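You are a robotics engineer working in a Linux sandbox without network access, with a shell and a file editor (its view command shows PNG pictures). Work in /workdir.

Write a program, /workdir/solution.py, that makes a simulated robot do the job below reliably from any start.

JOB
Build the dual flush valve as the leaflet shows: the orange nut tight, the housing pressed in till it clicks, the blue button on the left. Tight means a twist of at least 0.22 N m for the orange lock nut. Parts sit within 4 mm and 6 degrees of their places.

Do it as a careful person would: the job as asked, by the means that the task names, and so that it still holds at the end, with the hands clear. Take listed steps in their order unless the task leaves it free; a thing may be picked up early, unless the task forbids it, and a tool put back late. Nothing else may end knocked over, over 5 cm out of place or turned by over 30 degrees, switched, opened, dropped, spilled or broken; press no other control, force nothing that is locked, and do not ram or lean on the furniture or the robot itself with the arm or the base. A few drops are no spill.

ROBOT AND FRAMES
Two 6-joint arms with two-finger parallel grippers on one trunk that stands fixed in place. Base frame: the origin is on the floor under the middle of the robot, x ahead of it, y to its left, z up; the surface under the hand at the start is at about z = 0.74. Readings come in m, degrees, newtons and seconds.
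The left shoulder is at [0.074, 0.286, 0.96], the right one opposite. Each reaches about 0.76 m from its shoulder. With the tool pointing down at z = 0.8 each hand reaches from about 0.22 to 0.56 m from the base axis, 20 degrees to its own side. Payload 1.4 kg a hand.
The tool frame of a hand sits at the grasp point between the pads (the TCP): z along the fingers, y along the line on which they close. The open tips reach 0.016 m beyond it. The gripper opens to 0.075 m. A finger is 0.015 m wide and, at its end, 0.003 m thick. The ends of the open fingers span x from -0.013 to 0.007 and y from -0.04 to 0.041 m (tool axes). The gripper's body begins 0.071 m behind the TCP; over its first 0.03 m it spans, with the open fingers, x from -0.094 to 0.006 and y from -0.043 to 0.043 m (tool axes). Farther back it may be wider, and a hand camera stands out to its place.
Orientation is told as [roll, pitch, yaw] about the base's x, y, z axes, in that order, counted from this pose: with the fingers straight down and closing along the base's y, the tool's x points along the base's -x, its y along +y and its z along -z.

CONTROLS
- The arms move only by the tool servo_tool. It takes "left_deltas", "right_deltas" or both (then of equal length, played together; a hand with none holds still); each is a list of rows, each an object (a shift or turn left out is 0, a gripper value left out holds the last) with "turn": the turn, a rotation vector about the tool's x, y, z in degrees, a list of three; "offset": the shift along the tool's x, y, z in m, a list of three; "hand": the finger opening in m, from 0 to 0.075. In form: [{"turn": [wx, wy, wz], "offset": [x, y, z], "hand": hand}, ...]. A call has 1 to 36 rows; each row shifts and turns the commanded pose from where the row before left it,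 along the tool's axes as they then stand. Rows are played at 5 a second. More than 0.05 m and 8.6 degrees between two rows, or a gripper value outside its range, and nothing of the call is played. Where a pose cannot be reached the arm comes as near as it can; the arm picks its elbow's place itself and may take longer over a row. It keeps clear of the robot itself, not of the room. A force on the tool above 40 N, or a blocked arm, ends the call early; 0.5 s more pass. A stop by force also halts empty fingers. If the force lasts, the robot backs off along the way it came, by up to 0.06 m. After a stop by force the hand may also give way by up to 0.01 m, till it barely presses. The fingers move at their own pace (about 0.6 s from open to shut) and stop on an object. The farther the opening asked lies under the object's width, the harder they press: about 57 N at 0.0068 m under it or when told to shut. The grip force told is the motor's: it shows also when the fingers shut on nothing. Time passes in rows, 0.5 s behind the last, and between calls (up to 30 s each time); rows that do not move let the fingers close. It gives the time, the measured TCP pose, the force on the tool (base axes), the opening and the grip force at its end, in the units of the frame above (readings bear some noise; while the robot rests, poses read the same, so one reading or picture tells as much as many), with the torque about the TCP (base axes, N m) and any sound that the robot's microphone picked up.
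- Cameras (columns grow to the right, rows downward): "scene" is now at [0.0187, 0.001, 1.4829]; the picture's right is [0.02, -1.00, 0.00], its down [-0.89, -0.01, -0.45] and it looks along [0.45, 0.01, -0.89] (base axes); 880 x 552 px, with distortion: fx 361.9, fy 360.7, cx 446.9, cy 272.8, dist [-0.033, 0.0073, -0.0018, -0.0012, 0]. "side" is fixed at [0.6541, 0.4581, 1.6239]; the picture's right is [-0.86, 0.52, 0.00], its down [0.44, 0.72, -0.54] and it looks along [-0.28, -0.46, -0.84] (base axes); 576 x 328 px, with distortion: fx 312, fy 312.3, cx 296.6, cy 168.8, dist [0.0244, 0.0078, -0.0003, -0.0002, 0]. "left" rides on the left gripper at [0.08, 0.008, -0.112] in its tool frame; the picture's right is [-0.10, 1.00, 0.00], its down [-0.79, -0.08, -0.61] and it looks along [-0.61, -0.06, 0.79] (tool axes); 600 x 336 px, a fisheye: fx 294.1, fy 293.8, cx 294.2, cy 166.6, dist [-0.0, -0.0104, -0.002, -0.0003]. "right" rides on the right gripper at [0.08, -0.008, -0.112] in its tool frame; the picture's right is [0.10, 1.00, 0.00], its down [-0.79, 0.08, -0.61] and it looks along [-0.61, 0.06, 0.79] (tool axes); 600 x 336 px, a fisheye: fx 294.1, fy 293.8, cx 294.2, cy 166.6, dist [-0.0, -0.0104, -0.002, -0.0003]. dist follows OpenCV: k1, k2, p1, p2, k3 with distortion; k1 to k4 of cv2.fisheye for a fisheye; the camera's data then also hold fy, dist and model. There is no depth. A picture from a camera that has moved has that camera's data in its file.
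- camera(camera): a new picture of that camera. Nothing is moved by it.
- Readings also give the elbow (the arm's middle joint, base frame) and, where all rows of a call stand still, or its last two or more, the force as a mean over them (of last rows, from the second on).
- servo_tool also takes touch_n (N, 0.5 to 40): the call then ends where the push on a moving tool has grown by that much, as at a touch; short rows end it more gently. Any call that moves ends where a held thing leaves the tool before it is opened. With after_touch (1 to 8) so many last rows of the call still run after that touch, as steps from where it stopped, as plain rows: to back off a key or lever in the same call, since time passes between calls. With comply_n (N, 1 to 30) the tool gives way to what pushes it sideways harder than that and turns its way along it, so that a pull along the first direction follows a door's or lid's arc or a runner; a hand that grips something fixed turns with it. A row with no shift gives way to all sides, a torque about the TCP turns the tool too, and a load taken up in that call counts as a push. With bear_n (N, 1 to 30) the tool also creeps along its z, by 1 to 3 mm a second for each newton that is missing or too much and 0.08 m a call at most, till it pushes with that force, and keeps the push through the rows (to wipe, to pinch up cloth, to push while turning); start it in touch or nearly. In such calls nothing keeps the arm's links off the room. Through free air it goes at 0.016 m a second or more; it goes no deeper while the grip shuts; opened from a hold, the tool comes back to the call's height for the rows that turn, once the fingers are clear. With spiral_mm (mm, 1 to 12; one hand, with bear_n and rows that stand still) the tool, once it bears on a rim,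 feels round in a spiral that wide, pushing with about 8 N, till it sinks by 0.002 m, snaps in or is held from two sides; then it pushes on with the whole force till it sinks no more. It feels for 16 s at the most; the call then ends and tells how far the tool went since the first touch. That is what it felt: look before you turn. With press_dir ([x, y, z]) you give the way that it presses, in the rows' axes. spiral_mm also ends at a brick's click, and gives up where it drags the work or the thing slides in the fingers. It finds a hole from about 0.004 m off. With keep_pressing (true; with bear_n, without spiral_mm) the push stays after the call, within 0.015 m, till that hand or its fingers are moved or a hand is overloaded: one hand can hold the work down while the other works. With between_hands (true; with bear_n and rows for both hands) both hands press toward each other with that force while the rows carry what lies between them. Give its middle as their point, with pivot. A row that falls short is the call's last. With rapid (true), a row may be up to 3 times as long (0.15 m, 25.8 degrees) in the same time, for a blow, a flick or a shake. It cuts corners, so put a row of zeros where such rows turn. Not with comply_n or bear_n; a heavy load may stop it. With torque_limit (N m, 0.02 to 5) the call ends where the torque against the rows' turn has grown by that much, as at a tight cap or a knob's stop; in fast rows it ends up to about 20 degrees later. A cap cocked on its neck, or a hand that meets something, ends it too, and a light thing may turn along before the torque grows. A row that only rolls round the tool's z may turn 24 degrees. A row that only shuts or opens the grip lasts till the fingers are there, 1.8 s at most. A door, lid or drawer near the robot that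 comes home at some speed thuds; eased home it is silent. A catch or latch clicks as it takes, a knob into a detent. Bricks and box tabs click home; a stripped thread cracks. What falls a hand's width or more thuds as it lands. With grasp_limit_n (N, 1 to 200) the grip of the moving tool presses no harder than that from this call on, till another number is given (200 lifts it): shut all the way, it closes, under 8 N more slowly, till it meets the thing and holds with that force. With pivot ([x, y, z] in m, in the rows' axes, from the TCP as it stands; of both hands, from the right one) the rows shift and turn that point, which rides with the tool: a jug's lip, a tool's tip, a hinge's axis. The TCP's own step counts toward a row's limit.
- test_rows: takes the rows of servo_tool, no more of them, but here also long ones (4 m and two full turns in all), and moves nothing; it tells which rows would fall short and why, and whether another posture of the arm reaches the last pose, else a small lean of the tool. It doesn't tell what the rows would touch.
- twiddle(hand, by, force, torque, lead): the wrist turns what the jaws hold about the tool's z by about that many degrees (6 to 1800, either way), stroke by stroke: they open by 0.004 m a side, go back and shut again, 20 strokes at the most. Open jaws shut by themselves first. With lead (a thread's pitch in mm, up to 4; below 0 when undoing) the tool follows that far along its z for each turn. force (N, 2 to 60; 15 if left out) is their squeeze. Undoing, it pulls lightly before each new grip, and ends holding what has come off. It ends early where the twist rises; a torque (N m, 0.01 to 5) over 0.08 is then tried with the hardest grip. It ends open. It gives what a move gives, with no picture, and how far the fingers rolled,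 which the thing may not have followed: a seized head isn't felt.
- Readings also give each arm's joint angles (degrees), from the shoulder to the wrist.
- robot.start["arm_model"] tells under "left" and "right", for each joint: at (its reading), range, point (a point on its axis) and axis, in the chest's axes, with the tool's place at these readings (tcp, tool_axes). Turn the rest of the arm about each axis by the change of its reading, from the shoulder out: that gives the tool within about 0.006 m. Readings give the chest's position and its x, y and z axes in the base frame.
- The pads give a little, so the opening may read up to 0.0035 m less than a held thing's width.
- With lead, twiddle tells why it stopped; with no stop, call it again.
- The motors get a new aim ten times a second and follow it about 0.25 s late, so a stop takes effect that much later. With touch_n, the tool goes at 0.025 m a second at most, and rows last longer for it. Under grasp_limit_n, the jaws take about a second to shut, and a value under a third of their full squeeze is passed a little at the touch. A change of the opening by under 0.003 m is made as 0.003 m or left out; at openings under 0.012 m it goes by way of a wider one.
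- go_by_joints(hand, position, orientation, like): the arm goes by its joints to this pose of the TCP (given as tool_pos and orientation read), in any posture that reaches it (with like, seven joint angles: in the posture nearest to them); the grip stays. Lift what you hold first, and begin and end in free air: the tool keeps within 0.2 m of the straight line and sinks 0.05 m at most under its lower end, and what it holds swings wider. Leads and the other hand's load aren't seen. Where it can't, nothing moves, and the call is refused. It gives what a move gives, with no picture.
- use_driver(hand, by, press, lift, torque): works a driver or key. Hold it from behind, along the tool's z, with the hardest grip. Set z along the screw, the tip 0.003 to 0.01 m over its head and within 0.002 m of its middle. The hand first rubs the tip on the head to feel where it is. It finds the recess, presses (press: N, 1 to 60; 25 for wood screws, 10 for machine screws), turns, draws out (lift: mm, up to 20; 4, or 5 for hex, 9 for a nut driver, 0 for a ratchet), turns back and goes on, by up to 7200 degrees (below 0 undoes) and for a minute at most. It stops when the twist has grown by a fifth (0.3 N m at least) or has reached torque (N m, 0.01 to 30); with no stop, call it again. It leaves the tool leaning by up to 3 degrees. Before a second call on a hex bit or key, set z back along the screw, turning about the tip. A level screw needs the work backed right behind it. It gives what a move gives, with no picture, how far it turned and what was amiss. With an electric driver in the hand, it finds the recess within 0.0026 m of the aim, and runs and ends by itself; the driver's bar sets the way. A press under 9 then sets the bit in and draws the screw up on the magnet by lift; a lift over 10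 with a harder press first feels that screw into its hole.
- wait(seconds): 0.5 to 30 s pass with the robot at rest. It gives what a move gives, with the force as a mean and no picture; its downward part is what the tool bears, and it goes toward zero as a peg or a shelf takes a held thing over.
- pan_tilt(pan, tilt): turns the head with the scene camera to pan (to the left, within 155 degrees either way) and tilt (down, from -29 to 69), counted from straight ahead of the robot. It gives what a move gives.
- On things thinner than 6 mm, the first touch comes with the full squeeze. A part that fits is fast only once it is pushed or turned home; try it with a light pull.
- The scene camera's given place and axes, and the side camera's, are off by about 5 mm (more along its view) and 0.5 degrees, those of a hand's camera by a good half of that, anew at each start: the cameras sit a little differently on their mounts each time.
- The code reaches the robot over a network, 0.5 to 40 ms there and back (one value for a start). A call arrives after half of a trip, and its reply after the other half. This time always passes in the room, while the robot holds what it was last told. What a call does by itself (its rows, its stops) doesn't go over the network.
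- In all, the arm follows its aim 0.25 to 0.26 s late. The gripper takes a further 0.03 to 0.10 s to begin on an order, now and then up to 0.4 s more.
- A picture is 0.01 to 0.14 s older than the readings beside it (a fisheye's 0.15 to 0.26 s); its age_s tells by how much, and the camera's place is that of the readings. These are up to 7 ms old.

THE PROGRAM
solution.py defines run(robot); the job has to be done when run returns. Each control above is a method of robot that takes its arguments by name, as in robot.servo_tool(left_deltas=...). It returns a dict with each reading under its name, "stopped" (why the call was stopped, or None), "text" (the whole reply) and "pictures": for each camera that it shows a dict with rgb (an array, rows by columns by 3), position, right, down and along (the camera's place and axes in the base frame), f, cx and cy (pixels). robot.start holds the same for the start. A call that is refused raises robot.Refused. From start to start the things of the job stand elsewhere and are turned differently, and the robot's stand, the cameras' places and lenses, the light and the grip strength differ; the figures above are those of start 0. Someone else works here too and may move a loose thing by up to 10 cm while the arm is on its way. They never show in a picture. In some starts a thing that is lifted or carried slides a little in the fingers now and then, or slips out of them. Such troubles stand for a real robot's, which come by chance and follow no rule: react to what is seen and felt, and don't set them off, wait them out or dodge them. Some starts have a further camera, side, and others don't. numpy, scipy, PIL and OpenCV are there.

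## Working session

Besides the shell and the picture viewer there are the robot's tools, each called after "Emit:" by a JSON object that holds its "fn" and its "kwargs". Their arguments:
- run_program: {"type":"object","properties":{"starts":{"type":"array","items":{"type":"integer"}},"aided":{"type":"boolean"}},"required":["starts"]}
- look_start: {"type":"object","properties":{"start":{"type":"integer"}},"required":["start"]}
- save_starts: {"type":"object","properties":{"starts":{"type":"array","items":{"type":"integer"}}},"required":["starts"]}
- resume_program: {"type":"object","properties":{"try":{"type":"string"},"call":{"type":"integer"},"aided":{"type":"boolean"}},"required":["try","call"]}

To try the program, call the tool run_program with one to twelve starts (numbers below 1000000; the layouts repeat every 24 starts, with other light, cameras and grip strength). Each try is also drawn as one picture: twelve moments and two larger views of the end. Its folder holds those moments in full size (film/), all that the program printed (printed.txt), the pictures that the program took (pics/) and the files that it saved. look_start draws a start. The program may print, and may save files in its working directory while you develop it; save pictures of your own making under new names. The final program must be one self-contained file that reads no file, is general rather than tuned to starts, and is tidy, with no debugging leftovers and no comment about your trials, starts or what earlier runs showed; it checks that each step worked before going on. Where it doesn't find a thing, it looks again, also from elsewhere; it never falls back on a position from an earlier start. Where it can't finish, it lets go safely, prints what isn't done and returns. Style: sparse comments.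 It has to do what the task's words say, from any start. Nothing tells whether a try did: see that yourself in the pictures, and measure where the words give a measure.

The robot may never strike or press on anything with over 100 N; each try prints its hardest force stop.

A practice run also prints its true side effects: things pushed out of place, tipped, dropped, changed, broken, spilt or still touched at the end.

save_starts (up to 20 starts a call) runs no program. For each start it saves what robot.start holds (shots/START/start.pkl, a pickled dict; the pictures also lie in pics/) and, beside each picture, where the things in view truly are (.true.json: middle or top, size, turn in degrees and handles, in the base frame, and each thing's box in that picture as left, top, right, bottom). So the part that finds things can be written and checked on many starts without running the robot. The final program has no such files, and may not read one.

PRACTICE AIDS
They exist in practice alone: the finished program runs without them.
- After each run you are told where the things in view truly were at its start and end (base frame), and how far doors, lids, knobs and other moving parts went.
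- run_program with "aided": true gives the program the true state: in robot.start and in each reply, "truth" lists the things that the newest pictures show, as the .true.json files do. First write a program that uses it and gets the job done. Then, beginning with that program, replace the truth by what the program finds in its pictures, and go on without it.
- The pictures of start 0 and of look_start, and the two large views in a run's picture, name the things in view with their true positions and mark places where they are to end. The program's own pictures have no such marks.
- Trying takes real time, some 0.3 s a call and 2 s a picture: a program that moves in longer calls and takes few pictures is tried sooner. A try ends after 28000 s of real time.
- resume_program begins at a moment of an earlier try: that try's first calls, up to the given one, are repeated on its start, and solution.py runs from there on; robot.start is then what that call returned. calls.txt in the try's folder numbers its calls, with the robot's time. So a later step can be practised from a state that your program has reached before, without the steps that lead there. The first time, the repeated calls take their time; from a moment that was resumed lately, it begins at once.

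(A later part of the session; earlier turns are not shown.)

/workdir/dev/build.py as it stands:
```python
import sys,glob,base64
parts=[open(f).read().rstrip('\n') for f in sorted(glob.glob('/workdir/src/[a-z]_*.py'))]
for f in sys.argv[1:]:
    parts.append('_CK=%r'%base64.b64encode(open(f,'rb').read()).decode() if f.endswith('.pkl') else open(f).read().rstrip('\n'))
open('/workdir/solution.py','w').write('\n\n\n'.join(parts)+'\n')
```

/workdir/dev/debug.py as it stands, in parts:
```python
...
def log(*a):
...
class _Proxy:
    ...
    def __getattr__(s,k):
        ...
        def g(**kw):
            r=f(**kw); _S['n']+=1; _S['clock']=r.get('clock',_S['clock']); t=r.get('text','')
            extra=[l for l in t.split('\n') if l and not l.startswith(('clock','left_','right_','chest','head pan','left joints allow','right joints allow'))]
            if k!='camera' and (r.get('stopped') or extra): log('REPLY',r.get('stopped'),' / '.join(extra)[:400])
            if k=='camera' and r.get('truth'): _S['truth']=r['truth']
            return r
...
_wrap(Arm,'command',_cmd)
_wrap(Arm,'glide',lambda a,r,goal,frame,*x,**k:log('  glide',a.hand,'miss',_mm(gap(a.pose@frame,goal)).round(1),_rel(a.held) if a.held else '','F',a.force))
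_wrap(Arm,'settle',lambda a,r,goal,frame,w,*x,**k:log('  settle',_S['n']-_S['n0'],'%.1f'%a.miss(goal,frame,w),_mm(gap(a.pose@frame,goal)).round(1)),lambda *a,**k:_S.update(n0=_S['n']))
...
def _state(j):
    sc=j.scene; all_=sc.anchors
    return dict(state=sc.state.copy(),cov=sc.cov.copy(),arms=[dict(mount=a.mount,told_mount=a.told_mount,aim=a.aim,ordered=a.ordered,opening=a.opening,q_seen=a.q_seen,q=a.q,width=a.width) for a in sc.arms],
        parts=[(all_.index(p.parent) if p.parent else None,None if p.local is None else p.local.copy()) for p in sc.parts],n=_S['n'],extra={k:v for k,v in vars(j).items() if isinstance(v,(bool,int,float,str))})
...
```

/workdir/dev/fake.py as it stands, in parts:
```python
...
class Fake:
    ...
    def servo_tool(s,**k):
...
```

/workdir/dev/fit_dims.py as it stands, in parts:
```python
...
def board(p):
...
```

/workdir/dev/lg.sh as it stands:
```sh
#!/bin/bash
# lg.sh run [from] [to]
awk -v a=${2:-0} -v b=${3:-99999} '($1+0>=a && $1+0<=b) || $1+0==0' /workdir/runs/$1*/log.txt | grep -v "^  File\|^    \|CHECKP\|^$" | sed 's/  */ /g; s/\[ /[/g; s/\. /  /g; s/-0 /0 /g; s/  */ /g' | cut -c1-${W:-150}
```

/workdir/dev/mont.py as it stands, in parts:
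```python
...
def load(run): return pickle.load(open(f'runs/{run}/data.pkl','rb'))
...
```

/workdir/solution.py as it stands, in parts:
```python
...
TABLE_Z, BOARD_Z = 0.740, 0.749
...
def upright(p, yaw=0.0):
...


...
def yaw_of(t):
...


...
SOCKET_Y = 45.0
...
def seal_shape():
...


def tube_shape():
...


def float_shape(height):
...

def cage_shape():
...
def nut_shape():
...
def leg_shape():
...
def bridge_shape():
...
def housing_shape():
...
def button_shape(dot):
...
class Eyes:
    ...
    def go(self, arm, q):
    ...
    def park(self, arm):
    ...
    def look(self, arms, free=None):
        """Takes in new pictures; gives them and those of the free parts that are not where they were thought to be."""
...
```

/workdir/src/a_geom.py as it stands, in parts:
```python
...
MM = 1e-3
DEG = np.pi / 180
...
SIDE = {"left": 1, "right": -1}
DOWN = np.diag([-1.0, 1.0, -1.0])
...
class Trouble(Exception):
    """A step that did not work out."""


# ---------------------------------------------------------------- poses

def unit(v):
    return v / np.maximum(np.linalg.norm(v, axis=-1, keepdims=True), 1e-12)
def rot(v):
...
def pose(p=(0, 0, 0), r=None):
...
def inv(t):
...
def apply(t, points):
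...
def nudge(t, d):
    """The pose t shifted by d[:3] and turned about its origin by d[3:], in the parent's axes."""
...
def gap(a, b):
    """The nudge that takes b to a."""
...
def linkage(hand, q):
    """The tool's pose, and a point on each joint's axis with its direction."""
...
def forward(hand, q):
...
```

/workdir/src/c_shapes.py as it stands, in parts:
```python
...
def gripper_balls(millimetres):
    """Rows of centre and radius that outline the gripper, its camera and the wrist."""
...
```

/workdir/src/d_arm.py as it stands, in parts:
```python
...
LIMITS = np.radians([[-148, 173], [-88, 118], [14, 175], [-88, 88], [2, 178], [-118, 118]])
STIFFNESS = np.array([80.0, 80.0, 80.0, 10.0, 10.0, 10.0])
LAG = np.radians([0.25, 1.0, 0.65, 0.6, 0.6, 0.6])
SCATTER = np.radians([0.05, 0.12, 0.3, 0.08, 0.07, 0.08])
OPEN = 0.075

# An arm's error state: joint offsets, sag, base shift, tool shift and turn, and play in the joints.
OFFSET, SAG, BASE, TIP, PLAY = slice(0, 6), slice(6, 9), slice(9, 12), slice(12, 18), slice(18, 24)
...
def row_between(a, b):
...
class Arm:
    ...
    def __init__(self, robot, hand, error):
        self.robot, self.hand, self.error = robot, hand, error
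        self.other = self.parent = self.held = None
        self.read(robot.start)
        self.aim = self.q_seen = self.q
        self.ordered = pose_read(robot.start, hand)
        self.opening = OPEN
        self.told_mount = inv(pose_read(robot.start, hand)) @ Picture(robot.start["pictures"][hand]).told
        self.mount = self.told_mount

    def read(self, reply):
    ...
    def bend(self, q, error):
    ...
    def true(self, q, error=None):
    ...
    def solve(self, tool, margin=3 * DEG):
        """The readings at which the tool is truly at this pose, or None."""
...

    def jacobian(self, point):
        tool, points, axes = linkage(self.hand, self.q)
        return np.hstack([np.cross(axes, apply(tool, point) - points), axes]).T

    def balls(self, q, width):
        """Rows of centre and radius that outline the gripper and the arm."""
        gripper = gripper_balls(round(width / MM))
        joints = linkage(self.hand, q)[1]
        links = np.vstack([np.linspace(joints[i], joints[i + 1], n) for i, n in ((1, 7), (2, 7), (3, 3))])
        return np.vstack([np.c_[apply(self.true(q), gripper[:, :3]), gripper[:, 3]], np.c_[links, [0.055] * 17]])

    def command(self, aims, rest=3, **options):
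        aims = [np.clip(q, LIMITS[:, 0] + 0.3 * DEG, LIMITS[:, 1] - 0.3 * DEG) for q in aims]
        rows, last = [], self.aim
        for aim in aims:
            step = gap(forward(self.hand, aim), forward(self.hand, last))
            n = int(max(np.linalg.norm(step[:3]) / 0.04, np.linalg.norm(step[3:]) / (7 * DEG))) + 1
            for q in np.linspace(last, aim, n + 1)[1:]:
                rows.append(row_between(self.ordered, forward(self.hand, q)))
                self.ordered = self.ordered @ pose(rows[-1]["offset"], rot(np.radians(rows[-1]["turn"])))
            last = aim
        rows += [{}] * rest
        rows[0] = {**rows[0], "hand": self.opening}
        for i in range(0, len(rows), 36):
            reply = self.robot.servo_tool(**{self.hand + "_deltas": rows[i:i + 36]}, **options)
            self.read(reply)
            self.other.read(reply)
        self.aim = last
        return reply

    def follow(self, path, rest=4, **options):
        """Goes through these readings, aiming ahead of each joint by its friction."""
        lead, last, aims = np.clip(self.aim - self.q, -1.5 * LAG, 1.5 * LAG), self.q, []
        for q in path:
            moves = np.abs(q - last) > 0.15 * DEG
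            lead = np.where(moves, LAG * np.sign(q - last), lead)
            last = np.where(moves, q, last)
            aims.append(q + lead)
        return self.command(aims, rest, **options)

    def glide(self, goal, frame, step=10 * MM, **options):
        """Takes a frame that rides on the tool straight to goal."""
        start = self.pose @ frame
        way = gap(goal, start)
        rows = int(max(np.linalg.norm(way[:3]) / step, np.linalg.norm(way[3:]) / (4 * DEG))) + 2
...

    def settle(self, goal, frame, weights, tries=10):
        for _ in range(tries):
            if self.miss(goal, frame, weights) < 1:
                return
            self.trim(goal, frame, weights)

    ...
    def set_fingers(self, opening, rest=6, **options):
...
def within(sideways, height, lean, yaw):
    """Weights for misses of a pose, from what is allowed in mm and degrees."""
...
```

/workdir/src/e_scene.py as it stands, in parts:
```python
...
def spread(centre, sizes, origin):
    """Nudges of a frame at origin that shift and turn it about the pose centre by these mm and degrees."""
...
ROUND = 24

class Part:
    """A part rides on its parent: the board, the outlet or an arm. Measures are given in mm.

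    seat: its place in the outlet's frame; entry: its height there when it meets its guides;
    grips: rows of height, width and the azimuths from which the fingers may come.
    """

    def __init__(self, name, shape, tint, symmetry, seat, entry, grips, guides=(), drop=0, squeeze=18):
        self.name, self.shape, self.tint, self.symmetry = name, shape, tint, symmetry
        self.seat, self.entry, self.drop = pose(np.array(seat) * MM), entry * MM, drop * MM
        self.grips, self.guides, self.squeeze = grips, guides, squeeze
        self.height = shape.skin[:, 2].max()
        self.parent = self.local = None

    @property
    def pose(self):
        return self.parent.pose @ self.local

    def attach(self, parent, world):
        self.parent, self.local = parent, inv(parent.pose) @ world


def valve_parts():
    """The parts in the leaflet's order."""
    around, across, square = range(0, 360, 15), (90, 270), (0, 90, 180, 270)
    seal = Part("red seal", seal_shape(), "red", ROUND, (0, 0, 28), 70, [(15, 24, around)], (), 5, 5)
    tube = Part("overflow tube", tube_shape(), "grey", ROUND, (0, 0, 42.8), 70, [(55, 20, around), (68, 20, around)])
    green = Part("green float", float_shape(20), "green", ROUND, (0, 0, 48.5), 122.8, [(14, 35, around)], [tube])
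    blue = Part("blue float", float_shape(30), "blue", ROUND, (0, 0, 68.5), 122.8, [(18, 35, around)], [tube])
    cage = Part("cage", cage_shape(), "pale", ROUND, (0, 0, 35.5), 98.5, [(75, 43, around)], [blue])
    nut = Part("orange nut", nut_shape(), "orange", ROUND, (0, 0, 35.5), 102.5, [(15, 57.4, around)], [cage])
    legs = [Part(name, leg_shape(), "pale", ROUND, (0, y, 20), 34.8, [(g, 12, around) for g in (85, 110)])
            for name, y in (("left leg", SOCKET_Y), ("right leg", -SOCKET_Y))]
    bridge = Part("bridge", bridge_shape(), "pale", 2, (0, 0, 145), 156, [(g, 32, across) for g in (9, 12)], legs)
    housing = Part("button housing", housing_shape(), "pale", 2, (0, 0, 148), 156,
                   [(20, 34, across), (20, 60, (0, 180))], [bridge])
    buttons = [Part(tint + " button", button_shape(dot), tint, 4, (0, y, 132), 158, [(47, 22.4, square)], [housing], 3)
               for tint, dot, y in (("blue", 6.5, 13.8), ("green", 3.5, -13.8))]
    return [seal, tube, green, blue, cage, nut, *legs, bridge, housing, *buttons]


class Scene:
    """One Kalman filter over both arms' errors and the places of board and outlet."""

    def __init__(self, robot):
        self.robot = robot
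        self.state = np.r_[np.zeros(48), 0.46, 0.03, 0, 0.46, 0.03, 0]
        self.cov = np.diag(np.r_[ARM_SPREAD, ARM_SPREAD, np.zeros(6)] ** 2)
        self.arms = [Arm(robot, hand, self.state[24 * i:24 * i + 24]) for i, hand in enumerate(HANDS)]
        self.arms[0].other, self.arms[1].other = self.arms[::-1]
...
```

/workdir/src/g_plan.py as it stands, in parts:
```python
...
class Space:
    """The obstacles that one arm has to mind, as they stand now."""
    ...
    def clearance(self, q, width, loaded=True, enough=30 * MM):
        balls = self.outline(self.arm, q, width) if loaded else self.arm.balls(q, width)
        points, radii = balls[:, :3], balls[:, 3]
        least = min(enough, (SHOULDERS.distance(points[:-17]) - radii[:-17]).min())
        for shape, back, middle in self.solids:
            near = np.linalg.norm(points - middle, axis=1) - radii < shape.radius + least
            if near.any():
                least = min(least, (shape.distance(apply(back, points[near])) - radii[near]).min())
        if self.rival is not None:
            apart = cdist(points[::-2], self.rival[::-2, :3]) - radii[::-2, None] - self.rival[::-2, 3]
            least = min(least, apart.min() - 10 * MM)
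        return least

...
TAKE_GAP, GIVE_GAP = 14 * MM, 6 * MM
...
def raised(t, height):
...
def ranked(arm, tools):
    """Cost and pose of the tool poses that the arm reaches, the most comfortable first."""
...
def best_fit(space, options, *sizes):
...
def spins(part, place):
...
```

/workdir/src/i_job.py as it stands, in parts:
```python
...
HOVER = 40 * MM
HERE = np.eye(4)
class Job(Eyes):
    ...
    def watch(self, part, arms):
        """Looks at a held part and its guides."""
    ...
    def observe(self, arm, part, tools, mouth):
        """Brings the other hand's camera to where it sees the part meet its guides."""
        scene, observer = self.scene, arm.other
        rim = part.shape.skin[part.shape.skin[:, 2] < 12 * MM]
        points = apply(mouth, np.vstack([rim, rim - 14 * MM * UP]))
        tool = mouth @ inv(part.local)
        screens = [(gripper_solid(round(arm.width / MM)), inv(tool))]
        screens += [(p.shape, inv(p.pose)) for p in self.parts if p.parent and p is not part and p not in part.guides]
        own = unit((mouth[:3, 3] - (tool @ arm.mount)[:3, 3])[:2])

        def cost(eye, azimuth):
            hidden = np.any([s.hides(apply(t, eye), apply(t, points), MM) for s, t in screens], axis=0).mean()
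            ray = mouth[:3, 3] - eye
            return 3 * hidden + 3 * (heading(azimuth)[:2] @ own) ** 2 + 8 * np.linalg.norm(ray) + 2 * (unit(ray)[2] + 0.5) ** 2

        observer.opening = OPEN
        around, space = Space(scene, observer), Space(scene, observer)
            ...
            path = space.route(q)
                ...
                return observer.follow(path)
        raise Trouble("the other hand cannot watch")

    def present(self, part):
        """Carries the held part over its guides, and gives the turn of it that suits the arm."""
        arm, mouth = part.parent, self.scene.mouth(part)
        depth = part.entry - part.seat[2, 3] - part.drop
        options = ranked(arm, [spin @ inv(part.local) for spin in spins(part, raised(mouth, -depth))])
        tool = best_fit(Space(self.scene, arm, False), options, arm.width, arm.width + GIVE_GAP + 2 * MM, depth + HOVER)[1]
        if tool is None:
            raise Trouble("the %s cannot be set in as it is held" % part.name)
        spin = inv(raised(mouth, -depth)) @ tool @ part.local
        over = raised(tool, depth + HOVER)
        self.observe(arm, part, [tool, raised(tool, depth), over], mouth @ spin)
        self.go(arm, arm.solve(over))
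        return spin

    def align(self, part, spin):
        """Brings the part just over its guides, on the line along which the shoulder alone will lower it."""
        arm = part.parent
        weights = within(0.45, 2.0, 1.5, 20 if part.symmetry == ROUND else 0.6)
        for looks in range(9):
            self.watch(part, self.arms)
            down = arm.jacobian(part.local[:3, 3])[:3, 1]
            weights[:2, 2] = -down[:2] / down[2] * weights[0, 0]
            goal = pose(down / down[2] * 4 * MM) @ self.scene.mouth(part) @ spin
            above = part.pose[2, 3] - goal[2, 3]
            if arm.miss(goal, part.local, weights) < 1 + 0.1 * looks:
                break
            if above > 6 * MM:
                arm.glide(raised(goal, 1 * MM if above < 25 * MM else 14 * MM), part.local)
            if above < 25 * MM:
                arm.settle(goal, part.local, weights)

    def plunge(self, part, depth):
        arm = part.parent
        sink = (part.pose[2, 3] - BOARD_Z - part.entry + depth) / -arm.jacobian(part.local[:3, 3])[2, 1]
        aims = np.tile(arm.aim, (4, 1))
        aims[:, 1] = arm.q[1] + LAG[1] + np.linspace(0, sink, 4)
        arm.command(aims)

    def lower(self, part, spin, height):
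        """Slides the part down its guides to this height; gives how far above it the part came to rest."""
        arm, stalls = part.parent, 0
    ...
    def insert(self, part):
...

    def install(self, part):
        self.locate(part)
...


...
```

View /workdir/runs/011_start9/film.png

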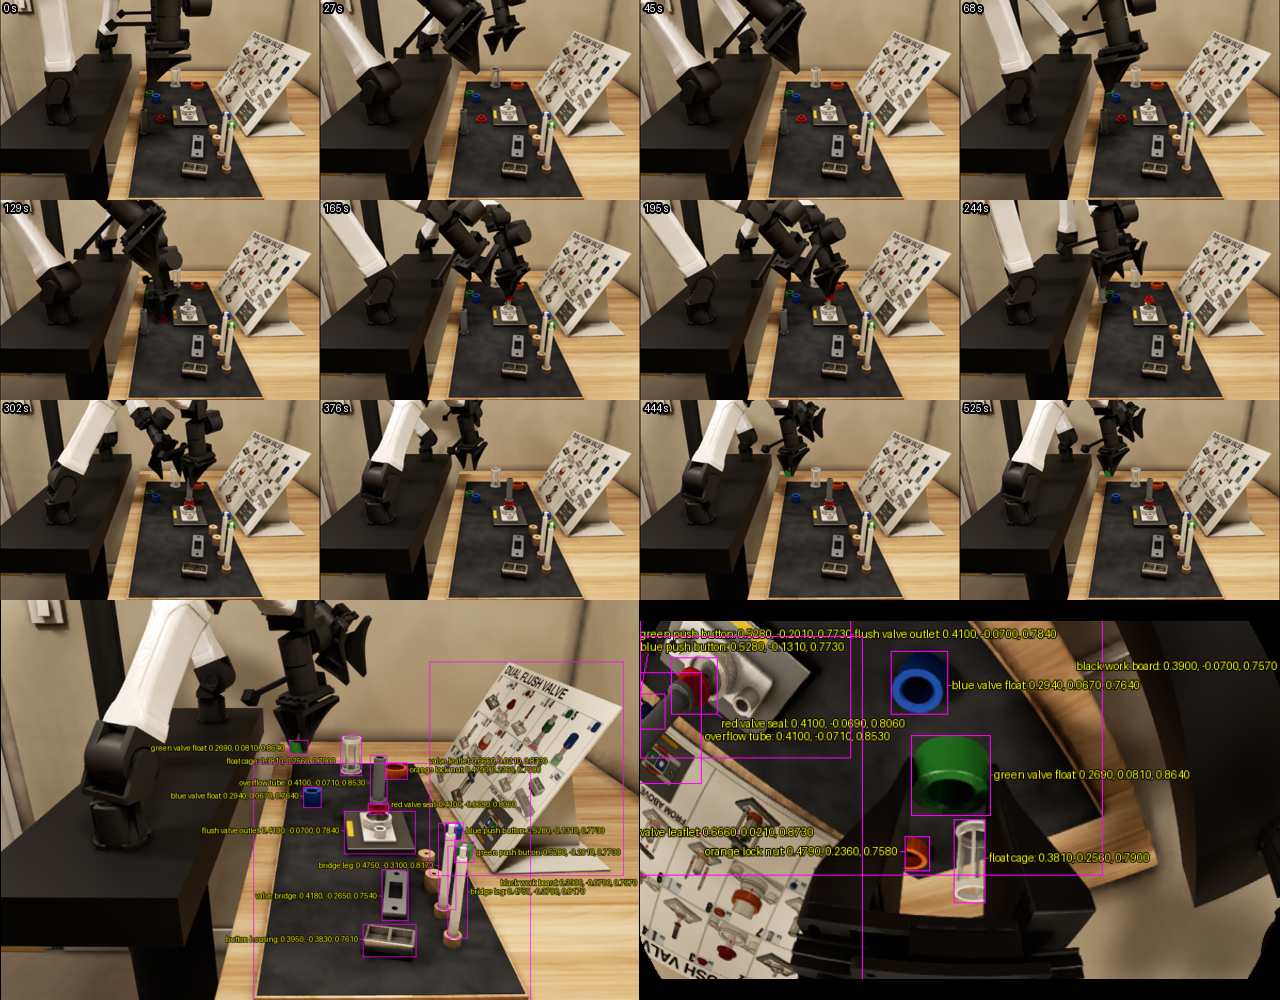

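```bash
cd /workdir && grep -n "REPLY" runs/011_start9/log.txt | cut -c1-330 | awk '!s[substr($0,22,60)]++' | head -12; dev/lg.sh 011 120 130 | head -14; ls runs/011_start9/film
```

```text
237: 249  403s REPLY None left hand out of reach, approached as far as the arm can: row 13 (row 13: the arm would meet the other arm; short by 0.016 m and 3.0 degrees) / the right forearm leant on something, up to 14 N
238: 250  403s REPLY None right hand out of reach, approached as far as the arm can: row 1 (row 1: the arm would meet the other arm; short by 0.011 m and 2.0 degrees) / the right forearm leant on something, up to 14 N
251: 261  411s REPLY None the right forearm leant on something, up to 11 N
258: 266  416s REPLY None the right forearm leant on something, up to 10 N
 120 238s fit r B 457/0.63 O 79/0.63 overflow 152/0.51 z 1.0 zp 0.3
 120 238s overflow tube [-153 -114.4 109.6 -0.2 0.1 0.4] true mid [-152 -114 149.] tilt 0 yaw -58.0 err [-1.2 -0.3 0.6]
 120 238s INSERT overflow tube
 120 238s PRESENT overflow tube
 120 238s OBSERVE right overflow tube [[0.41 -0.07 0.82] az 0 t 180]
 122 249s ALIGN overflow tube [[0 0 0.] az 0 t 180]
 124 249s fit lr B 642/0.54 O 951/0.60 overflow 274/0.54 z 3.3 zp 0.3
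 124 249s overflow tube [0.1 -5.2 108.7 0.4 0.6 -0.8] true mid [1 -5 148.] tilt 1 yaw -59.0 err [-0.6 0.2 0.7]
 125 252s glide right miss [0.3 -0.4 -0.4 0 0 -0.1] [1.2 0.2 87.6 0 0 -0.1] F [1.1 -0.1 2.3]
 127 252s fit lr B 644/0.55 O 927/0.59 overflow 273/0.57 z 2.6 zp 0.1
 127 252s overflow tube [1.8 -0.4 88.1 -0.2 -0.1 -0.1] true mid [2 0 128.] tilt 0 yaw -58.0 err [-0.3 -0.4 0.1]
 128 254s glide right miss [0 0.3 3.1 0.1 -0.2 0.1] [1 1 78.1 -0.2 -0.1 0.1] F [-1.8 -3.3 2.5]
Refused: row 19 steps farther than a row can; nothing moved
00_0s.png
01_27s.png
02_45s.png
03_68s.png
04_129s.png
05_165s.png
06_195s.png
07_244s.png
08_302s.png
09_376s.png
10_444s.png
11_525s.png
```

```bash
cd /workdir && cat > /tmp/a.py <<'E'
exec(open('/workdir/dev/vis.py').read())
rec=pickle.load(open('runs/011_start9/rec.pkl','rb'))
for r in rec:
    if r[0]=='cmd' and 245<=r[1]<=256: print(r[1],r[2],np.degrees(r[3]).round(0),np.degrees(r[4]).round(0))
q={}
for r in rec:
    if r[0]=='cmd' and r[1]<=253: q[r[2]]=r[4]
for h in q: 
    t,p,a=linkage(h,q[h]); print(h,(p*1000).round(0).tolist(),(t[:3,3]*1000).round(0))
E
python /tmp/a.py; grep -n -B12 -A3 "would meet" runs/011_start9/log.txt | head -24 | cut -c1-130
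```

```text
245 right [65. 45. 87. 26. 92.  4.] [65. 47. 87. 26. 92.  4.]
246 right [65. 45. 87. 26. 92.  4.] [65. 47. 87. 26. 92.  4.]
247 right [65. 37. 75. 47. 93.  5.] [65. 39. 76. 47. 92.  5.]
249 left [ 35. -10. 137.   3.  68. -16.] [ 10. -21. 133.  20.  77. -18.]
250 right [33. 23. 86. 51. 91.  2.] [63. 38. 76. 54. 92.  5.]
253 right [  9.   8. 104.  51.  97.   2.] [63. 38. 76. 54. 92.  5.]
254 right [-16.  -6. 122.  51. 101.   2.] [63. 38. 76. 54. 92.  5.]
255 right [-40. -20. 140.  51. 105.   2.] [63. 38. 76. 54. 92.  5.]
256 right [-65. -35. 158.  51. 109.   2.] [63. 38. 76. 54. 92.  5.]
left [[60.0, 300.0, 960.0], [80.0, 297.0, 960.0], [-11.0, 312.0, 1207.0], [234.0, 270.0, 1169.0], [288.0, 260.0, 1119.0], [288.0, 260.0, 1119.0]] [375. 219. 976.]
right [[60.0, -300.0, 960.0], [69.0, -282.0, 960.0], [144.0, -137.0, 1167.0], [257.0, 84.0, 1122.0], [264.0, 97.0, 1049.0], [264.0, 97.0, 1049.0]] [262.  87. 878.]
225- 237  382s   glide right miss [ 0.   0.7  2.8  0.1  0.1 -0.2]  F [1.  0.6 3.5]
226- 238  382s   fit r B 43/0.46 O 0/0.00 green flo 135/0.45 z 1.0 zp 0.5
227- 238  382s        green float [-143.5  199.5    0.7   -0.    -0.    -0. ] true mid [-143.  198.   10.] tilt 0 yaw -102.0 err [
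228- 245  392s   settle 7 0.4 [-0.1  0.5 -0.1  0.2 -0.   0.6]
229- 246  395s   fingers right 0.0 -> 34.5 16.2
230- 247  399s   glide right miss [-0.6 -3.  -4.9 -0.8  0.5 -0.2] [-144.5  195.7  105.5    0.5    1.    -0.8] F [ 0.5 -0.5 -4.3]
231- 248  399s   fit r B 65/0.84 O 19/0.82 green flo 116/0.54 z 1.8 zp 1.1
232- 248  399s        green float [-144.7  196.6  104.7    0.3    0.2   -0.7] true mid [-145.  196.  115.] tilt 1 yaw -102.0 err [
233- 248  399s CHECKPOINT
234- 248  399s INSERT green float
235- 248  399s PRESENT green float
236- 248  399s OBSERVE right green float  [[ 0.41 -0.07  0.87] az -30 t 180]
237: 249  403s REPLY None left hand out of reach, approached as far as the arm can: row 13 (row 13: the arm would meet the other a
238: 250  403s REPLY None right hand out of reach, approached as far as the arm can: row 1 (row 1: the arm would meet the other ar
239- 250  403s ALIGN green float [[-0.  0. -0.] az -30 t 180]
240- 252  403s   fit lr B 275/0.73 O 707/0.70 green flo 162/0.44 overflow  213/0.35 z 2.4 zp 0.7
241- 252  403s        green float [-147.4  158.1  103.7    3.9    6.5   -2.7] true mid [-146.  158.  113.] tilt 8 yaw -104.0 err [
242- 252  403s        overflow tube [-0.9 -0.  41.8  0.2 -0.5  0.2] true mid [  0.  -1. 104.] tilt 0 yaw -57.0 err [ -0.8   0.6 -2
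243: 253  405s REPLY None right hand out of reach, approached as far as the arm can: row 1 (row 1: the arm would meet the other ar
244: 254  405s REPLY None right hand out of reach, approached as far as the arm can: row 1 (row 1: the arm would meet the other ar
245: 255  406s REPLY None right hand out of reach, approached as far as the arm can: row 1 (row 1: the arm would meet the other ar
246: 256  407s REPLY None right hand out of reach, approached as far as the arm can: row 1 (row 1: the arm would meet the other ar
247: 257  408s REPLY None right hand out of reach, approached as far as the arm can: row 1 (row 1: the arm would meet the other ar
248: 258  408s REPLY None right hand out of reach, approached as far as the arm can: row 1 (row 1: the arm would meet the other ar
```

View /workdir/runs/011_start9/film/08_302s.png

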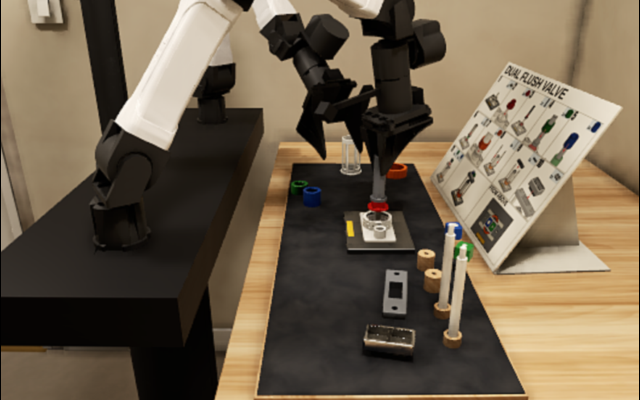

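```bash
cd /workdir && cat > /tmp/a.py <<'E'
exec(open('/workdir/dev/vis.py').read())
rec=pickle.load(open('runs/011_start9/rec.pkl','rb'))
last={}
for r in rec:
    if r[0]!='cmd' or r[1]>247: continue
    h=r[2]; aim,q=np.degrees(r[3]),np.degrees(r[4])
    if h in last and (h=='right' and 118<r[1]<175):
        a0,q0=last[h]
        print(r[1],' | '.join(('%+5.2f>%+5.2f (%+5.2f)'%(aim[j]-q0[j],aim[j]-q[j],q[j]-q0[j]) if abs(aim[j]-a0[j])>1e-6 or abs(q[j]-q0[j])>.05 else ' '*19) for j in range(6)))
    last[h]=aim,q
E
python /tmp/a.py | sed 's/+//g' | cut -c1-140 | head -48
```

```text
119 -0.36>0.11 (-0.48) | -12.98>-0.19 (-12.79) | -17.02>-1.48 (-15.54) | 29.26>0.65 (28.62) | 0.14>0.21 (-0.07) | -0.97>-0.00 (-0.96)
122 3.03>0.46 (2.57) | 43.29>1.26 (42.03) | -53.50>-1.20 (-52.30) | 11.18>0.43 (10.75) | 0.99>0.45 (0.54) | 3.74>0.31 (3.43)
125 0.70>0.34 (0.37) | 1.42>0.98 (0.44) | 4.70>0.59 (4.12) | -5.81>-0.51 (-5.29) | -0.97>-0.56 (-0.41) | -0.95>-0.61 (-0.34)
128 0.48>0.22 (0.25) | 1.65>1.38 (0.27) | 2.57>0.74 (1.83) | -3.04>-0.83 (-2.21) | -0.63>-0.63 (-0.00) | -0.60>-0.55 (-0.05)
129                     | 1.95>1.97 (-0.02) | 0.74>0.50 (0.24) | -1.06>-0.74 (-0.32) | -0.63>-0.70 (0.08) | -0.81>-0.64 (-0.17)
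130                     | 2.42>2.39 (0.03) |                     | -0.85>-0.78 (-0.08) |                     | -0.64>-0.45 (-0.20)
131                     | 2.75>2.25 (0.50) | 0.46>0.83 (-0.37) | -0.78>-0.95 (0.17) | -0.67>-0.75 (0.08) |                    
132                     | 2.40>2.39 (0.01) |                     |                     | -0.75>-0.66 (-0.09) | 0.79>0.72 (0.07)
133                     | 2.53>2.53 (0.00) |                     |                     |                     | 0.83>0.83 (0.00)
134                     | 2.68>2.66 (0.01) |                     |                     | -0.66>-0.79 (0.12) | 0.94>0.80 (0.13)
135                     | 2.80>2.78 (0.02) |                     |                     |                     | 1.02>0.92 (0.11)
136                     | 2.78>2.49 (0.29) |                     | -0.91>-0.75 (-0.17) | -1.16>-0.83 (-0.33) | -1.82>-0.51 (-1.31)
137 0.21>0.38 (-0.17) | -1.04>-0.89 (-0.15) | 0.78>0.85 (-0.07) | 0.71>0.60 (0.11) | -0.83>-0.74 (-0.09) | 0.80>0.78 (0.02)
138                     |                     |                     | 0.78>0.77 (0.01) | -0.74>-0.79 (0.06) | 2.02>1.09 (0.93)
141                     | -1.09>-1.02 (-0.07) | 0.84>0.70 (0.14) | 1.01>1.09 (-0.08) | -0.79>-0.71 (-0.08) | -0.76>-0.30 (-0.46)
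142                     | -1.22>-1.21 (-0.01) |                     | 1.23>1.14 (0.09) | -0.71>-0.66 (-0.06) | -0.82>-0.51 (-0.31)
145 0.32>0.25 (0.08) | -1.40>-1.30 (-0.09) | 0.68>0.59 (0.09) | 1.25>0.95 (0.30) | -0.66>-0.58 (-0.08) | -1.02>-0.61 (-0.42)
146                     | -1.49>-1.46 (-0.03) | 0.59>0.52 (0.07) | -0.73>-0.58 (-0.15) |                     | -1.34>-0.46 (-0.87)
147 0.23>0.29 (-0.06) | -1.65>-1.64 (-0.02) |                     | -0.74>-0.76 (0.03) | -0.54>-0.26 (-0.27) | -0.63>-0.17 (-0.46)
148                     | -1.80>-1.80 (-0.00) |                     | -0.93>-0.83 (-0.10) | -0.26>-0.32 (0.05) | -0.86>-0.57 (-0.28)
151 0.28>0.21 (0.07) | -1.94>-1.50 (-0.44) | 0.54>0.41 (0.13) | -1.02>-0.33 (-0.69) |                     | -0.87>-0.55 (-0.32)
152                     |                     | 0.41>0.47 (-0.06) | 0.83>0.71 (0.12) |                     | -0.71>-0.45 (-0.26)
153                     |                     |                     | 1.00>0.41 (0.59) |                     | -0.83>-0.53 (-0.30)
154                     |                     | 0.49>0.42 (0.07) | -0.76>-0.64 (-0.12) | -0.37>-0.29 (-0.07) | 0.62>0.47 (0.15)
155 0.23>0.15 (0.08) | -1.52>-1.46 (-0.06) | 0.42>0.33 (0.09) | -0.86>-0.43 (-0.43) |                     | 0.47>0.40 (0.08)
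156                     |                     | 0.33>0.27 (0.05) | 0.61>0.63 (-0.01) |                     | -0.99>-0.71 (-0.28)
157                     |                     | 0.27>0.33 (-0.05) | 0.72>0.21 (0.51) | -0.36>-0.30 (-0.05) | -0.85>-0.53 (-0.32)
158                     |                     | 0.33>0.40 (-0.07) | -0.85>-0.89 (0.04) | -0.30>-0.41 (0.11) |                    
159                     | -1.48>-1.38 (-0.09) | 0.40>0.27 (0.12) | -1.24>-0.91 (-0.33) | -0.41>-0.36 (-0.05) | 0.64>0.36 (0.28)
160                     | 0.99>0.83 (0.16) | 0.27>0.34 (-0.07) | -1.04>-0.65 (-0.39) | -0.36>-0.28 (-0.08) | -0.67>-0.27 (-0.40)
163                     | 1.07>1.05 (0.02) |                     | 0.84>0.59 (0.25) | -0.28>-0.34 (0.06) | 0.77>0.47 (0.30)
166                     | 1.27>1.22 (0.05) |                     | 0.75>0.67 (0.09) | -0.34>-0.27 (-0.07) | 0.47>0.28 (0.19)
167                     | 1.36>1.36 (0.00) | 0.34>0.20 (0.14) |                     |                     | -0.83>-0.44 (-0.39)
170 0.14>0.21 (-0.07) | 2.25>1.90 (0.35) |                     | 0.71>0.58 (0.13) |                     | -0.44>-0.27 (-0.17)
171 -0.46>-0.23 (-0.23) | 1.26>1.33 (-0.07) | 3.00>1.70 (1.30) | -3.41>-1.77 (-1.65) | 1.18>0.20 (0.99) | 5.29>0.68 (4.61)
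172 -0.21>-0.24 (0.02) | 1.60>1.95 (-0.35) | 2.46>1.76 (0.69) | -2.80>-2.05 (-0.75) | -1.00>-0.89 (-0.12) | 0.76>0.45 (0.31)
173 -0.24>-0.23 (-0.01) | 1.98>1.97 (0.01) | 1.85>1.84 (0.01) | -2.16>-2.14 (-0.02) |                     | -0.83>-0.62 (-0.21)
```

```bash
cd /workdir && cp -r src src_bak3 && python - <<'E'
import re
p='src/d_arm.py'; s=open(p).read()
s=s.replace('''        self.aim = self.q_seen = self.q
''','''        self.aim = self.q_seen = self.q
        self.lags, self.bias, self.heard = np.array([LAG, LAG]), np.zeros(6), ""
''')
a=s.index('    def balls(self'); b=s.index('    def settle(self')
s=s[:a]+'''    def balls(self, q, width):
        """Rows of centre and radius that outline the gripper and the arm."""
        gripper = gripper_balls(round(width / MM))
        _, joints, axes = linkage(self.hand, q + self.bend(q, self.error))
        links = [np.linspace(joints[i], joints[i + 1], n) for i, n in ((1, 7), (2, 7), (3, 3))]
        links = np.vstack(links + [joints[4] - 0.035 * SIDE[self.hand] * axes[4] * (-1) ** k for k in (0, 1)])
        return np.vstack([np.c_[apply(self.true(q), gripper[:, :3]), gripper[:, 3]], np.c_[links, [0.055] * 17 + [0.04] * 2]])

    def command(self, aims, rest=3, **options):
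        aims = [np.clip(q, LIMITS[:, 0] + 0.3 * DEG, LIMITS[:, 1] - 0.3 * DEG) for q in aims]
        rows, last = [], self.aim
        for aim in aims:
            step = gap(forward(self.hand, aim), forward(self.hand, last))
            n = int(max(np.linalg.norm(step[:3]) / 0.04, np.linalg.norm(step[3:]) / (7 * DEG))) + 1
            for q in np.linspace(last, aim, n + 1)[1:]:
                rows.append(row_between(self.ordered, forward(self.hand, q)))
                self.ordered = self.ordered @ pose(rows[-1]["offset"], rot(np.radians(rows[-1]["turn"])))
            last = aim
        rows += [{}] * rest
        rows[0] = {**rows[0], "hand": self.opening}
        for i in range(0, len(rows), 36):
            try:
                reply = self.robot.servo_tool(**{self.hand + "_deltas": rows[i:i + 36]}, **options)
            except self.robot.Refused as refusal:
                self.reset()
                raise Halted(str(refusal)) from refusal
            self.read(reply)
            self.other.read(reply)
            self.heard += reply["text"]
            if reply["stopped"] or "out of reach" in reply["text"] or "leant on" in reply["text"]:
                self.reset()
                raise Halted("the %s arm was held up: %s" % (self.hand, reply["stopped"] or "no room"))
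        self.aim = last
        return reply

    def reset(self):
        """Makes the present pose the commanded one."""
        self.aim, self.ordered, self.bias = self.q, forward(self.hand, self.q), np.zeros(6)
        angles = Rotation.from_matrix(self.ordered[:3, :3] @ DOWN).as_euler("xyz", degrees=True)
        try:
            self.read(self.robot.go_by_joints(hand=self.hand, position=self.ordered[:3, 3].tolist(), orientation=angles.tolist(),
                                              like=np.insert(np.degrees(self.q), 2, 0).tolist()))
        except self.robot.Refused as refusal:
            print("The %s arm keeps its last command: %s" % (self.hand, refusal))

    def lag(self, way):
        return np.where(way < 0, -self.lags[0], self.lags[1])

    def learn(self, moved):
        """Notes how far the joints that moved through free air trail their aims."""
        lead = self.aim - self.q
        for way, lags in zip((-1, 1), self.lags):
            seen = np.clip(way * lead, 0.5 * LAG, 2 * LAG)
            lags += 0.4 * (way * moved > 0.2 * DEG) * (seen - lags)

    def follow(self, path, rest=4, bias=None, **options):
        """Goes through these readings, aiming ahead of each joint by its friction and, to press, by bias."""
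        lead, last, aims = np.clip(self.aim - self.bias - self.q, -1.5 * LAG, 1.5 * LAG), self.q, []
        moved, pressing = np.zeros(6), bias is not None
        biases = np.linspace(self.bias, bias if pressing else np.zeros(6), len(path) + 1)[1:]
        for q, self.bias in zip(path, biases):
            moves = np.abs(q - last) > 0.15 * DEG
            lead = np.where(moves, self.lag(q - last), lead)
            moved = np.where(moves, q - last + moved * (moved * (q - last) > 0), moved)
            last = np.where(moves, q, last)
            aims.append(q + lead + self.bias)
        reply = self.command(aims, rest, **options)
        if not pressing:
            self.learn(moved * (np.abs(moved) > 0.8 * DEG))
        return reply

    def glide(self, goal, frame, step=10 * MM, push=None, **options):
        """Takes a frame that rides on the tool straight to goal, pressing down there with push newtons."""
        start = self.pose @ frame
        way = gap(goal, start)
        rows = int(max(np.linalg.norm(way[:3]) / step, np.linalg.norm(way[3:]) / (4 * DEG))) + 2
        path = [self.solve(nudge(start, way * share) @ inv(frame), 0) for share in np.linspace(0, 1, rows + 1)[1:]]
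        if any(q is None for q in path):
            raise Trouble("the way is out of reach")
        bias = None if push is None else -push * self.jacobian(frame[:3, 3], path[-1])[2] / STIFFNESS
        return self.follow(path, bias=bias, **options)

    def relax(self):
        self.bias = np.zeros(6)
        self.command(np.linspace(self.aim, self.q, 4)[1:])

    def trim(self, goal, frame, weights):
        """One small step that brings the frame riding on the tool nearer to goal, by as few joints as will do."""
        miss = weights @ gap(goal, self.pose @ frame)
        slopes = weights @ self.jacobian(frame[:3, 3])
        before, lead, best = self.q, self.aim - self.q, (np.inf, None)
        for code in range(1, 64):
            use = (code >> np.arange(6) & 1) > 0
            step = np.zeros(6)
            part = slopes[:, use]
            step[use] = np.linalg.solve(part.T @ part + np.eye(use.sum()) / (3 * DEG) ** 2, part.T @ miss)
            slack = np.clip(1 - lead / self.lag(step), 0, 1)
            noise = use * SCATTER * (1 + 0.5 * slack) * np.linalg.norm(slopes, axis=0)
            best = min(best, (np.sum((miss - slopes @ step) ** 2) + np.sum(noise ** 2), code, step))
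        step = best[2]
        lag = self.lag(step)
        self.command([np.where(step != 0, self.q + step + lag * np.maximum(lead / lag + 0.05, 0.9), self.aim)])
        self.learn(self.q - before)

'''+s[b:]
s=s.replace('''    def jacobian(self, point):
        tool, points, axes = linkage(self.hand, self.q)''','''    def jacobian(self, point, q=None):
        tool, points, axes = linkage(self.hand, self.q if q is None else q)''')
s=s.replace("SCATTER = np.radians([0.05, 0.12, 0.3, 0.08, 0.07, 0.08])","SCATTER = np.radians([0.05, 0.18, 0.3, 0.12, 0.07, 0.08])")
open(p,'w').write(s)
p='src/a_geom.py'; s=open(p).read()
s=s.replace('''    """A step that did not work out."""
''','''    """A step that did not work out."""


class Halted(Trouble):
    """A move that the robot did not play to its end."""
''')
open(p,'w').write(s)
p='src/g_plan.py'; s=open(p).read()
s=s.replace("points[:-17]) - radii[:-17]","points[:-19]) - radii[:-19]").replace("apart.min() - 10 * MM","apart.min() - 25 * MM")
open(p,'w').write(s)
E
cat > /tmp/a.py <<'E'
exec(open('/workdir/dev/vis.py').read())
class R: pass
r=R(); r.start=pickle.load(open('shots/9/start.pkl','rb'))
sc=Scene(r); d=pickle.load(open('runs/011_start9/ck0248.pkl','rb')); sc.state[:]=d['state']
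L,Rr=sc.arms
a=L.balls(np.radians([10,-21,133,20,77,-18]),.075); b=Rr.balls(np.radians([63,38,76,54,92,5]),.035)
D=cdist(a[:,:3],b[:,:3])-a[:,3:]-b[:,3]
for k in np.argsort(D.ravel())[[0,5,20,50]]:
    i,j=np.unravel_index(k,D.shape); print(D[i,j]*1000,i-len(a),j-len(b),apply(inv(L.true(np.radians([10,-21,133,20,77,-18]))),a[i,:3])*1000,apply(inv(Rr.true(np.radians([63,38,76,54,92,5]))),b[j,:3])*1000)
print(D[-19:,-19:].min(),D[:-19,-19:].min(),D[-19:,:-19].min(),D[:-19,:-19].min())
t,p,ax=linkage('left',np.radians([0,20,80,70,90,0])); print(p,ax,t)
E
python /tmp/a.py
```

```text
14.803279819595664 -78 -1 [-50.  -55.5 -74. ] [ -79.68    2.58 -166.89]
21.78030332570994 -51 -1 [-14.  -55.5 -74. ] [ -79.68    2.58 -166.89]
32.56082553318557 -167 -1 [-51.36 -53.24 -48.  ] [ -79.68    2.58 -166.89]
41.89247002001067 -219 -1 [-12.66 -54.36 -40.  ] [ -79.68    2.58 -166.89]
0.05380692354849929 0.014803279819595665 0.08911938161677208 0.041140205405504546
[[0.06 0.3  0.96]
 [0.08 0.3  0.96]
 [0.17 0.3  1.21]
 [0.42 0.3  1.22]
 [0.43 0.3  1.15]
 [0.43 0.3  1.15]] [[ 0.    0.   -1.  ]
 [ 0.    1.    0.  ]
 [ 0.    1.    0.  ]
 [ 0.    1.    0.  ]
 [ 0.98  0.    0.17]
 [-0.17  0.    0.98]] [[-0.98  0.    0.17  0.42]
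 [ 0.    1.   -0.    0.3 ]
 [-0.17 -0.   -0.98  0.98]
 [ 0.    0.    0.    1.  ]]
```

```bash
cd /workdir && python - <<'E'
p='src/d_arm.py'; s=open(p).read()
s=s.replace('''        links = np.vstack(links + [joints[4] - 0.035 * SIDE[self.hand] * axes[4] * (-1) ** k for k in (0, 1)])
        return np.vstack([np.c_[apply(self.true(q), gripper[:, :3]), gripper[:, 3]], np.c_[links, [0.055] * 17 + [0.04] * 2]])''','''        links = np.vstack(links + [joints[4] + 0.04 * SIDE[self.hand] * axes[4]])
        return np.vstack([np.c_[apply(self.true(q), gripper[:, :3]), gripper[:, 3]], np.c_[links, [0.055] * LINKS]])''')
s=s.replace("OPEN = 0.075\n","OPEN = 0.075\nLINKS = 18\n")
open(p,'w').write(s)
p='src/g_plan.py'; s=open(p).read()
s=s.replace("points[:-19]) - radii[:-19]","points[:-LINKS]) - radii[:-LINKS]")
open(p,'w').write(s)

p='src/e_scene.py'; s=open(p).read()
a=s.index('class Part:'); b=s.index('class Scene:')
s=s[:a]+'''class Part:
    """A part rides on its parent: the board, the outlet or an arm. Measures are given in mm and N.

    seat: its place in the outlet's frame; entry: its height there when it meets its guides;
    grips: rows of height, width and the azimuths from which the fingers may come; play: how far it may
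    miss its guides; drop: how far over its seat it is let go; push: the hardest push to send it home.
    """

    def __init__(self, name, shape, tint, symmetry, seat, entry, grips, guides=(), play=0.8, drop=0, squeeze=18, push=9):
        self.name, self.shape, self.tint, self.symmetry = name, shape, tint, symmetry
        self.seat, self.entry, self.drop = pose(np.array(seat) * MM), entry * MM, drop * MM
        self.grips, self.guides, self.play, self.squeeze, self.push = grips, guides, play, squeeze, push
        self.height = shape.skin[:, 2].max()
        self.parent = self.local = None

    @property
    def pose(self):
        return self.parent.pose @ self.local

    @property
    def level(self):
        """How high its foot is over the board."""
        return self.pose[2, 3] - BOARD_Z

    def attach(self, parent, world):
        self.parent, self.local = parent, inv(parent.pose) @ world


def valve_parts():
    """The parts in the leaflet's order."""
    around, across, square = range(0, 360, 15), (90, 270), (0, 90, 180, 270)
    seal = Part("red seal", seal_shape(), "red", ROUND, (0, 0, 28), 70, [(15, 24, around)], squeeze=5, push=21)
    tube = Part("overflow tube", tube_shape(), "grey", ROUND, (0, 0, 42.8), 70, [(55, 20, around), (68, 20, around)])
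    green = Part("green float", float_shape(20), "green", ROUND, (0, 0, 48.5), 122.8, [(14, 35, around)], [tube])
    blue = Part("blue float", float_shape(30), "blue", ROUND, (0, 0, 68.5), 122.8, [(18, 35, around)], [tube])
    cage = Part("cage", cage_shape(), "pale", ROUND, (0, 0, 35.5), 98.5, [(75, 43, around)], [blue], 0.6)
    nut = Part("orange nut", nut_shape(), "orange", ROUND, (0, 0, 30), 102.5, [(19, 57.4, around)], [cage], 0.6, 5)
    legs = [Part(name, leg_shape(), "pale", ROUND, (0, y, 20), 34.8, [(g, 12, around) for g in (85, 110)], play=0.6)
            for name, y in (("left leg", SOCKET_Y), ("right leg", -SOCKET_Y))]
    bridge = Part("bridge", bridge_shape(), "pale", 2, (0, 0, 145), 156, [(g, 32, across) for g in (9, 12)], legs, 0.5)
    housing = Part("button housing", housing_shape(), "pale", 2, (0, 0, 148), 156,
                   [(20, 34, across), (20, 60, (0, 180))], [bridge], 0.5, squeeze=40, push=27)
    buttons = [Part(tint + " button", button_shape(dot), tint, 4, (0, y, 132), 158, [(47, 22.4, square)], [housing], 0.6, 3)
               for tint, dot, y in (("blue", 6.5, 13.8), ("green", 3.5, -13.8))]
    return [seal, tube, green, blue, cage, nut, *legs, bridge, housing, *buttons]


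'''+s[b:]
open(p,'w').write(s)

p='src/i_job.py'; s=open(p).read()
a=s.index('    def present(self'); b=s.index('    def install(self')
s=s[:a]+'''    def present(self, part):
        """Carries the held part over its guides, and gives the turn of it that suits the arm."""
        arm, mouth = part.parent, self.scene.mouth(part)
        depth = part.entry - part.seat[2, 3] - part.drop
        options = ranked(arm, [spin @ inv(part.local) for spin in spins(part, raised(mouth, -depth))])
        tool = best_fit(Space(self.scene, arm, False), options, arm.width, arm.width + GIVE_GAP + 2 * MM, depth + HOVER)[1]
        if tool is None:
            raise Trouble("the %s cannot be set in as it is held" % part.name)
        spin = inv(raised(mouth, -depth)) @ tool @ part.local
        over = raised(tool, depth + HOVER)
        self.park(arm.other)
        self.go(arm, arm.solve(over))
        self.observe(arm, part, [tool, raised(tool, depth), over], mouth @ spin)
        return spin

    def align(self, part, spin):
        """Brings the part just over its guides, on the line along which the shoulder alone will lower it."""
        arm = part.parent
        weights = within(part.play, 2.0, 1.5, 20 if part.symmetry == ROUND else 0.6)
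        for looks in range(9):
            self.watch(part, self.arms)
            down = arm.jacobian(part.local[:3, 3])[:3, 1]
            weights[:2, 2] = -down[:2] / down[2] * weights[0, 0]
            goal = pose(down / down[2] * 4 * MM) @ self.scene.mouth(part) @ spin
            above = part.pose[2, 3] - goal[2, 3]
            if arm.miss(goal, part.local, weights) < 1 + 0.1 * looks:
                break
            if above > 6 * MM:
                arm.glide(raised(goal, 1 * MM if above < 25 * MM else 14 * MM), part.local)
            if above < 25 * MM:
                arm.settle(goal, part.local, 1.25 * weights)

    def plunge(self, part):
        """Lowers the part into the mouth of its guides by the shoulder alone, so that no other joint jerks."""
        arm = part.parent
        for _ in range(2):
            sink = (part.level - part.entry + 5 * MM) / -arm.jacobian(part.local[:3, 3])[2, 1]
            if sink > 0.25 * DEG:
                aims = np.tile(arm.aim, (4, 1))
                aims[:, 1] = max(arm.aim[1], arm.q[1] + arm.lags[1, 1]) + np.linspace(0, sink, 4)
                arm.command(aims)

    def drive(self, part, spin, floor, hardest):
        """Slides the part down its guides to this height, pushing harder while it sticks."""
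        arm, push, step = part.parent, 0, 10 * MM
        while part.level > floor + 0.5 * MM and push <= hardest:
            before = part.level
            step = min(step, before - floor + 1.5 * MM)
            arm.glide(raised(self.scene.mouth(part), before - step - part.entry) @ spin, part.local, 4 * MM, push, rest=2)
            push, step = (push, 10 * MM) if before - part.level > 0.35 * step else (push + 3, 4 * MM)
        arm.relax()

    def insert(self, part):
        arm, spin = part.parent, self.present(part)
        for _ in range(5):
            self.align(part, spin)
            self.plunge(part)
            self.drive(part, spin, part.seat[2, 3] + part.drop - 8 * MM, part.push)
            self.watch(part, self.arms)
            if part.level < part.entry - 5 * MM:
                return
            arm.glide(raised(self.scene.mouth(part), 12 * MM) @ spin, part.local)
        raise Trouble("the %s does not go in" % part.name)

    def release(self, part):
        arm, tool = part.parent, part.parent.pose
        seated = upright((*part.pose[:2, 3], part.pose[2, 3]), yaw_of(part.pose))
        arm.set_fingers(max(arm.width, part.grips[0][1] * MM) + GIVE_GAP + 2 * MM)
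        arm.held = None
        part.attach(self.scene.outlet, seated)
        arm.glide(raised(tool, min(part.entry - part.seat[2, 3] + HOVER, 100 * MM)), HERE)
        self.look(self.arms, {part: spread(part.pose, (1, 1, 4, 2, 2, 2), part.pose[:3, 3])})

'''+s[b:]
s=s.replace('''        raise Trouble("the other hand cannot watch")''','''        raise Trouble("the other hand cannot watch")''')
open(p,'w').write(s)
p='dev/debug.py'; s=open(p).read()
s=s.replace("'F',a.force))","'F',a.force,'push',x[1] if len(x)>1 else k.get('push','')))")
s=s.replace("r=f(**kw); _S['n']+=1;","r=f(**kw); _S['n']+=1;\n            if k=='go_by_joints': log('RESET',kw['hand'])\n           ")
s=s.replace("q=a.q,width=a.width)","q=a.q,width=a.width,lags=a.lags.copy(),bias=a.bias)")
open(p,'w').write(s)
E
cat > dev/m2.py <<'E'
def _main(job):
    p=job.parts[0]
    job.insert(p); job.release(p)
    for part in job.parts[1:5]: job.install(part)
E
sed -n 10,22p dev/debug.py; python dev/build.py dev/debug.py dev/m2.py runs/011_start9/ck0053.pkl && python -c "import ast;ast.parse(open('solution.py').read())"
```

```text
    def __getattr__(s,k):
        f=getattr(s._r,k)
        def g(**kw):
            r=f(**kw); _S['n']+=1;
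            if k=='go_by_joints': log('RESET',kw['hand'])
            _S['clock']=r.get('clock',_S['clock']); t=r.get('text','')
            extra=[l for l in t.split('\n') if l and not l.startswith(('clock','left_','right_','chest','head pan','left joints allow','right joints allow'))]
            if k!='camera' and (r.get('stopped') or extra): log('REPLY',r.get('stopped'),' / '.join(extra)[:400])
            if k=='camera' and r.get('truth'): _S['truth']=r['truth']
            return r
        return g
def _wrap(cls,name,after=None,before=None):
    f=getattr(cls,name)
```

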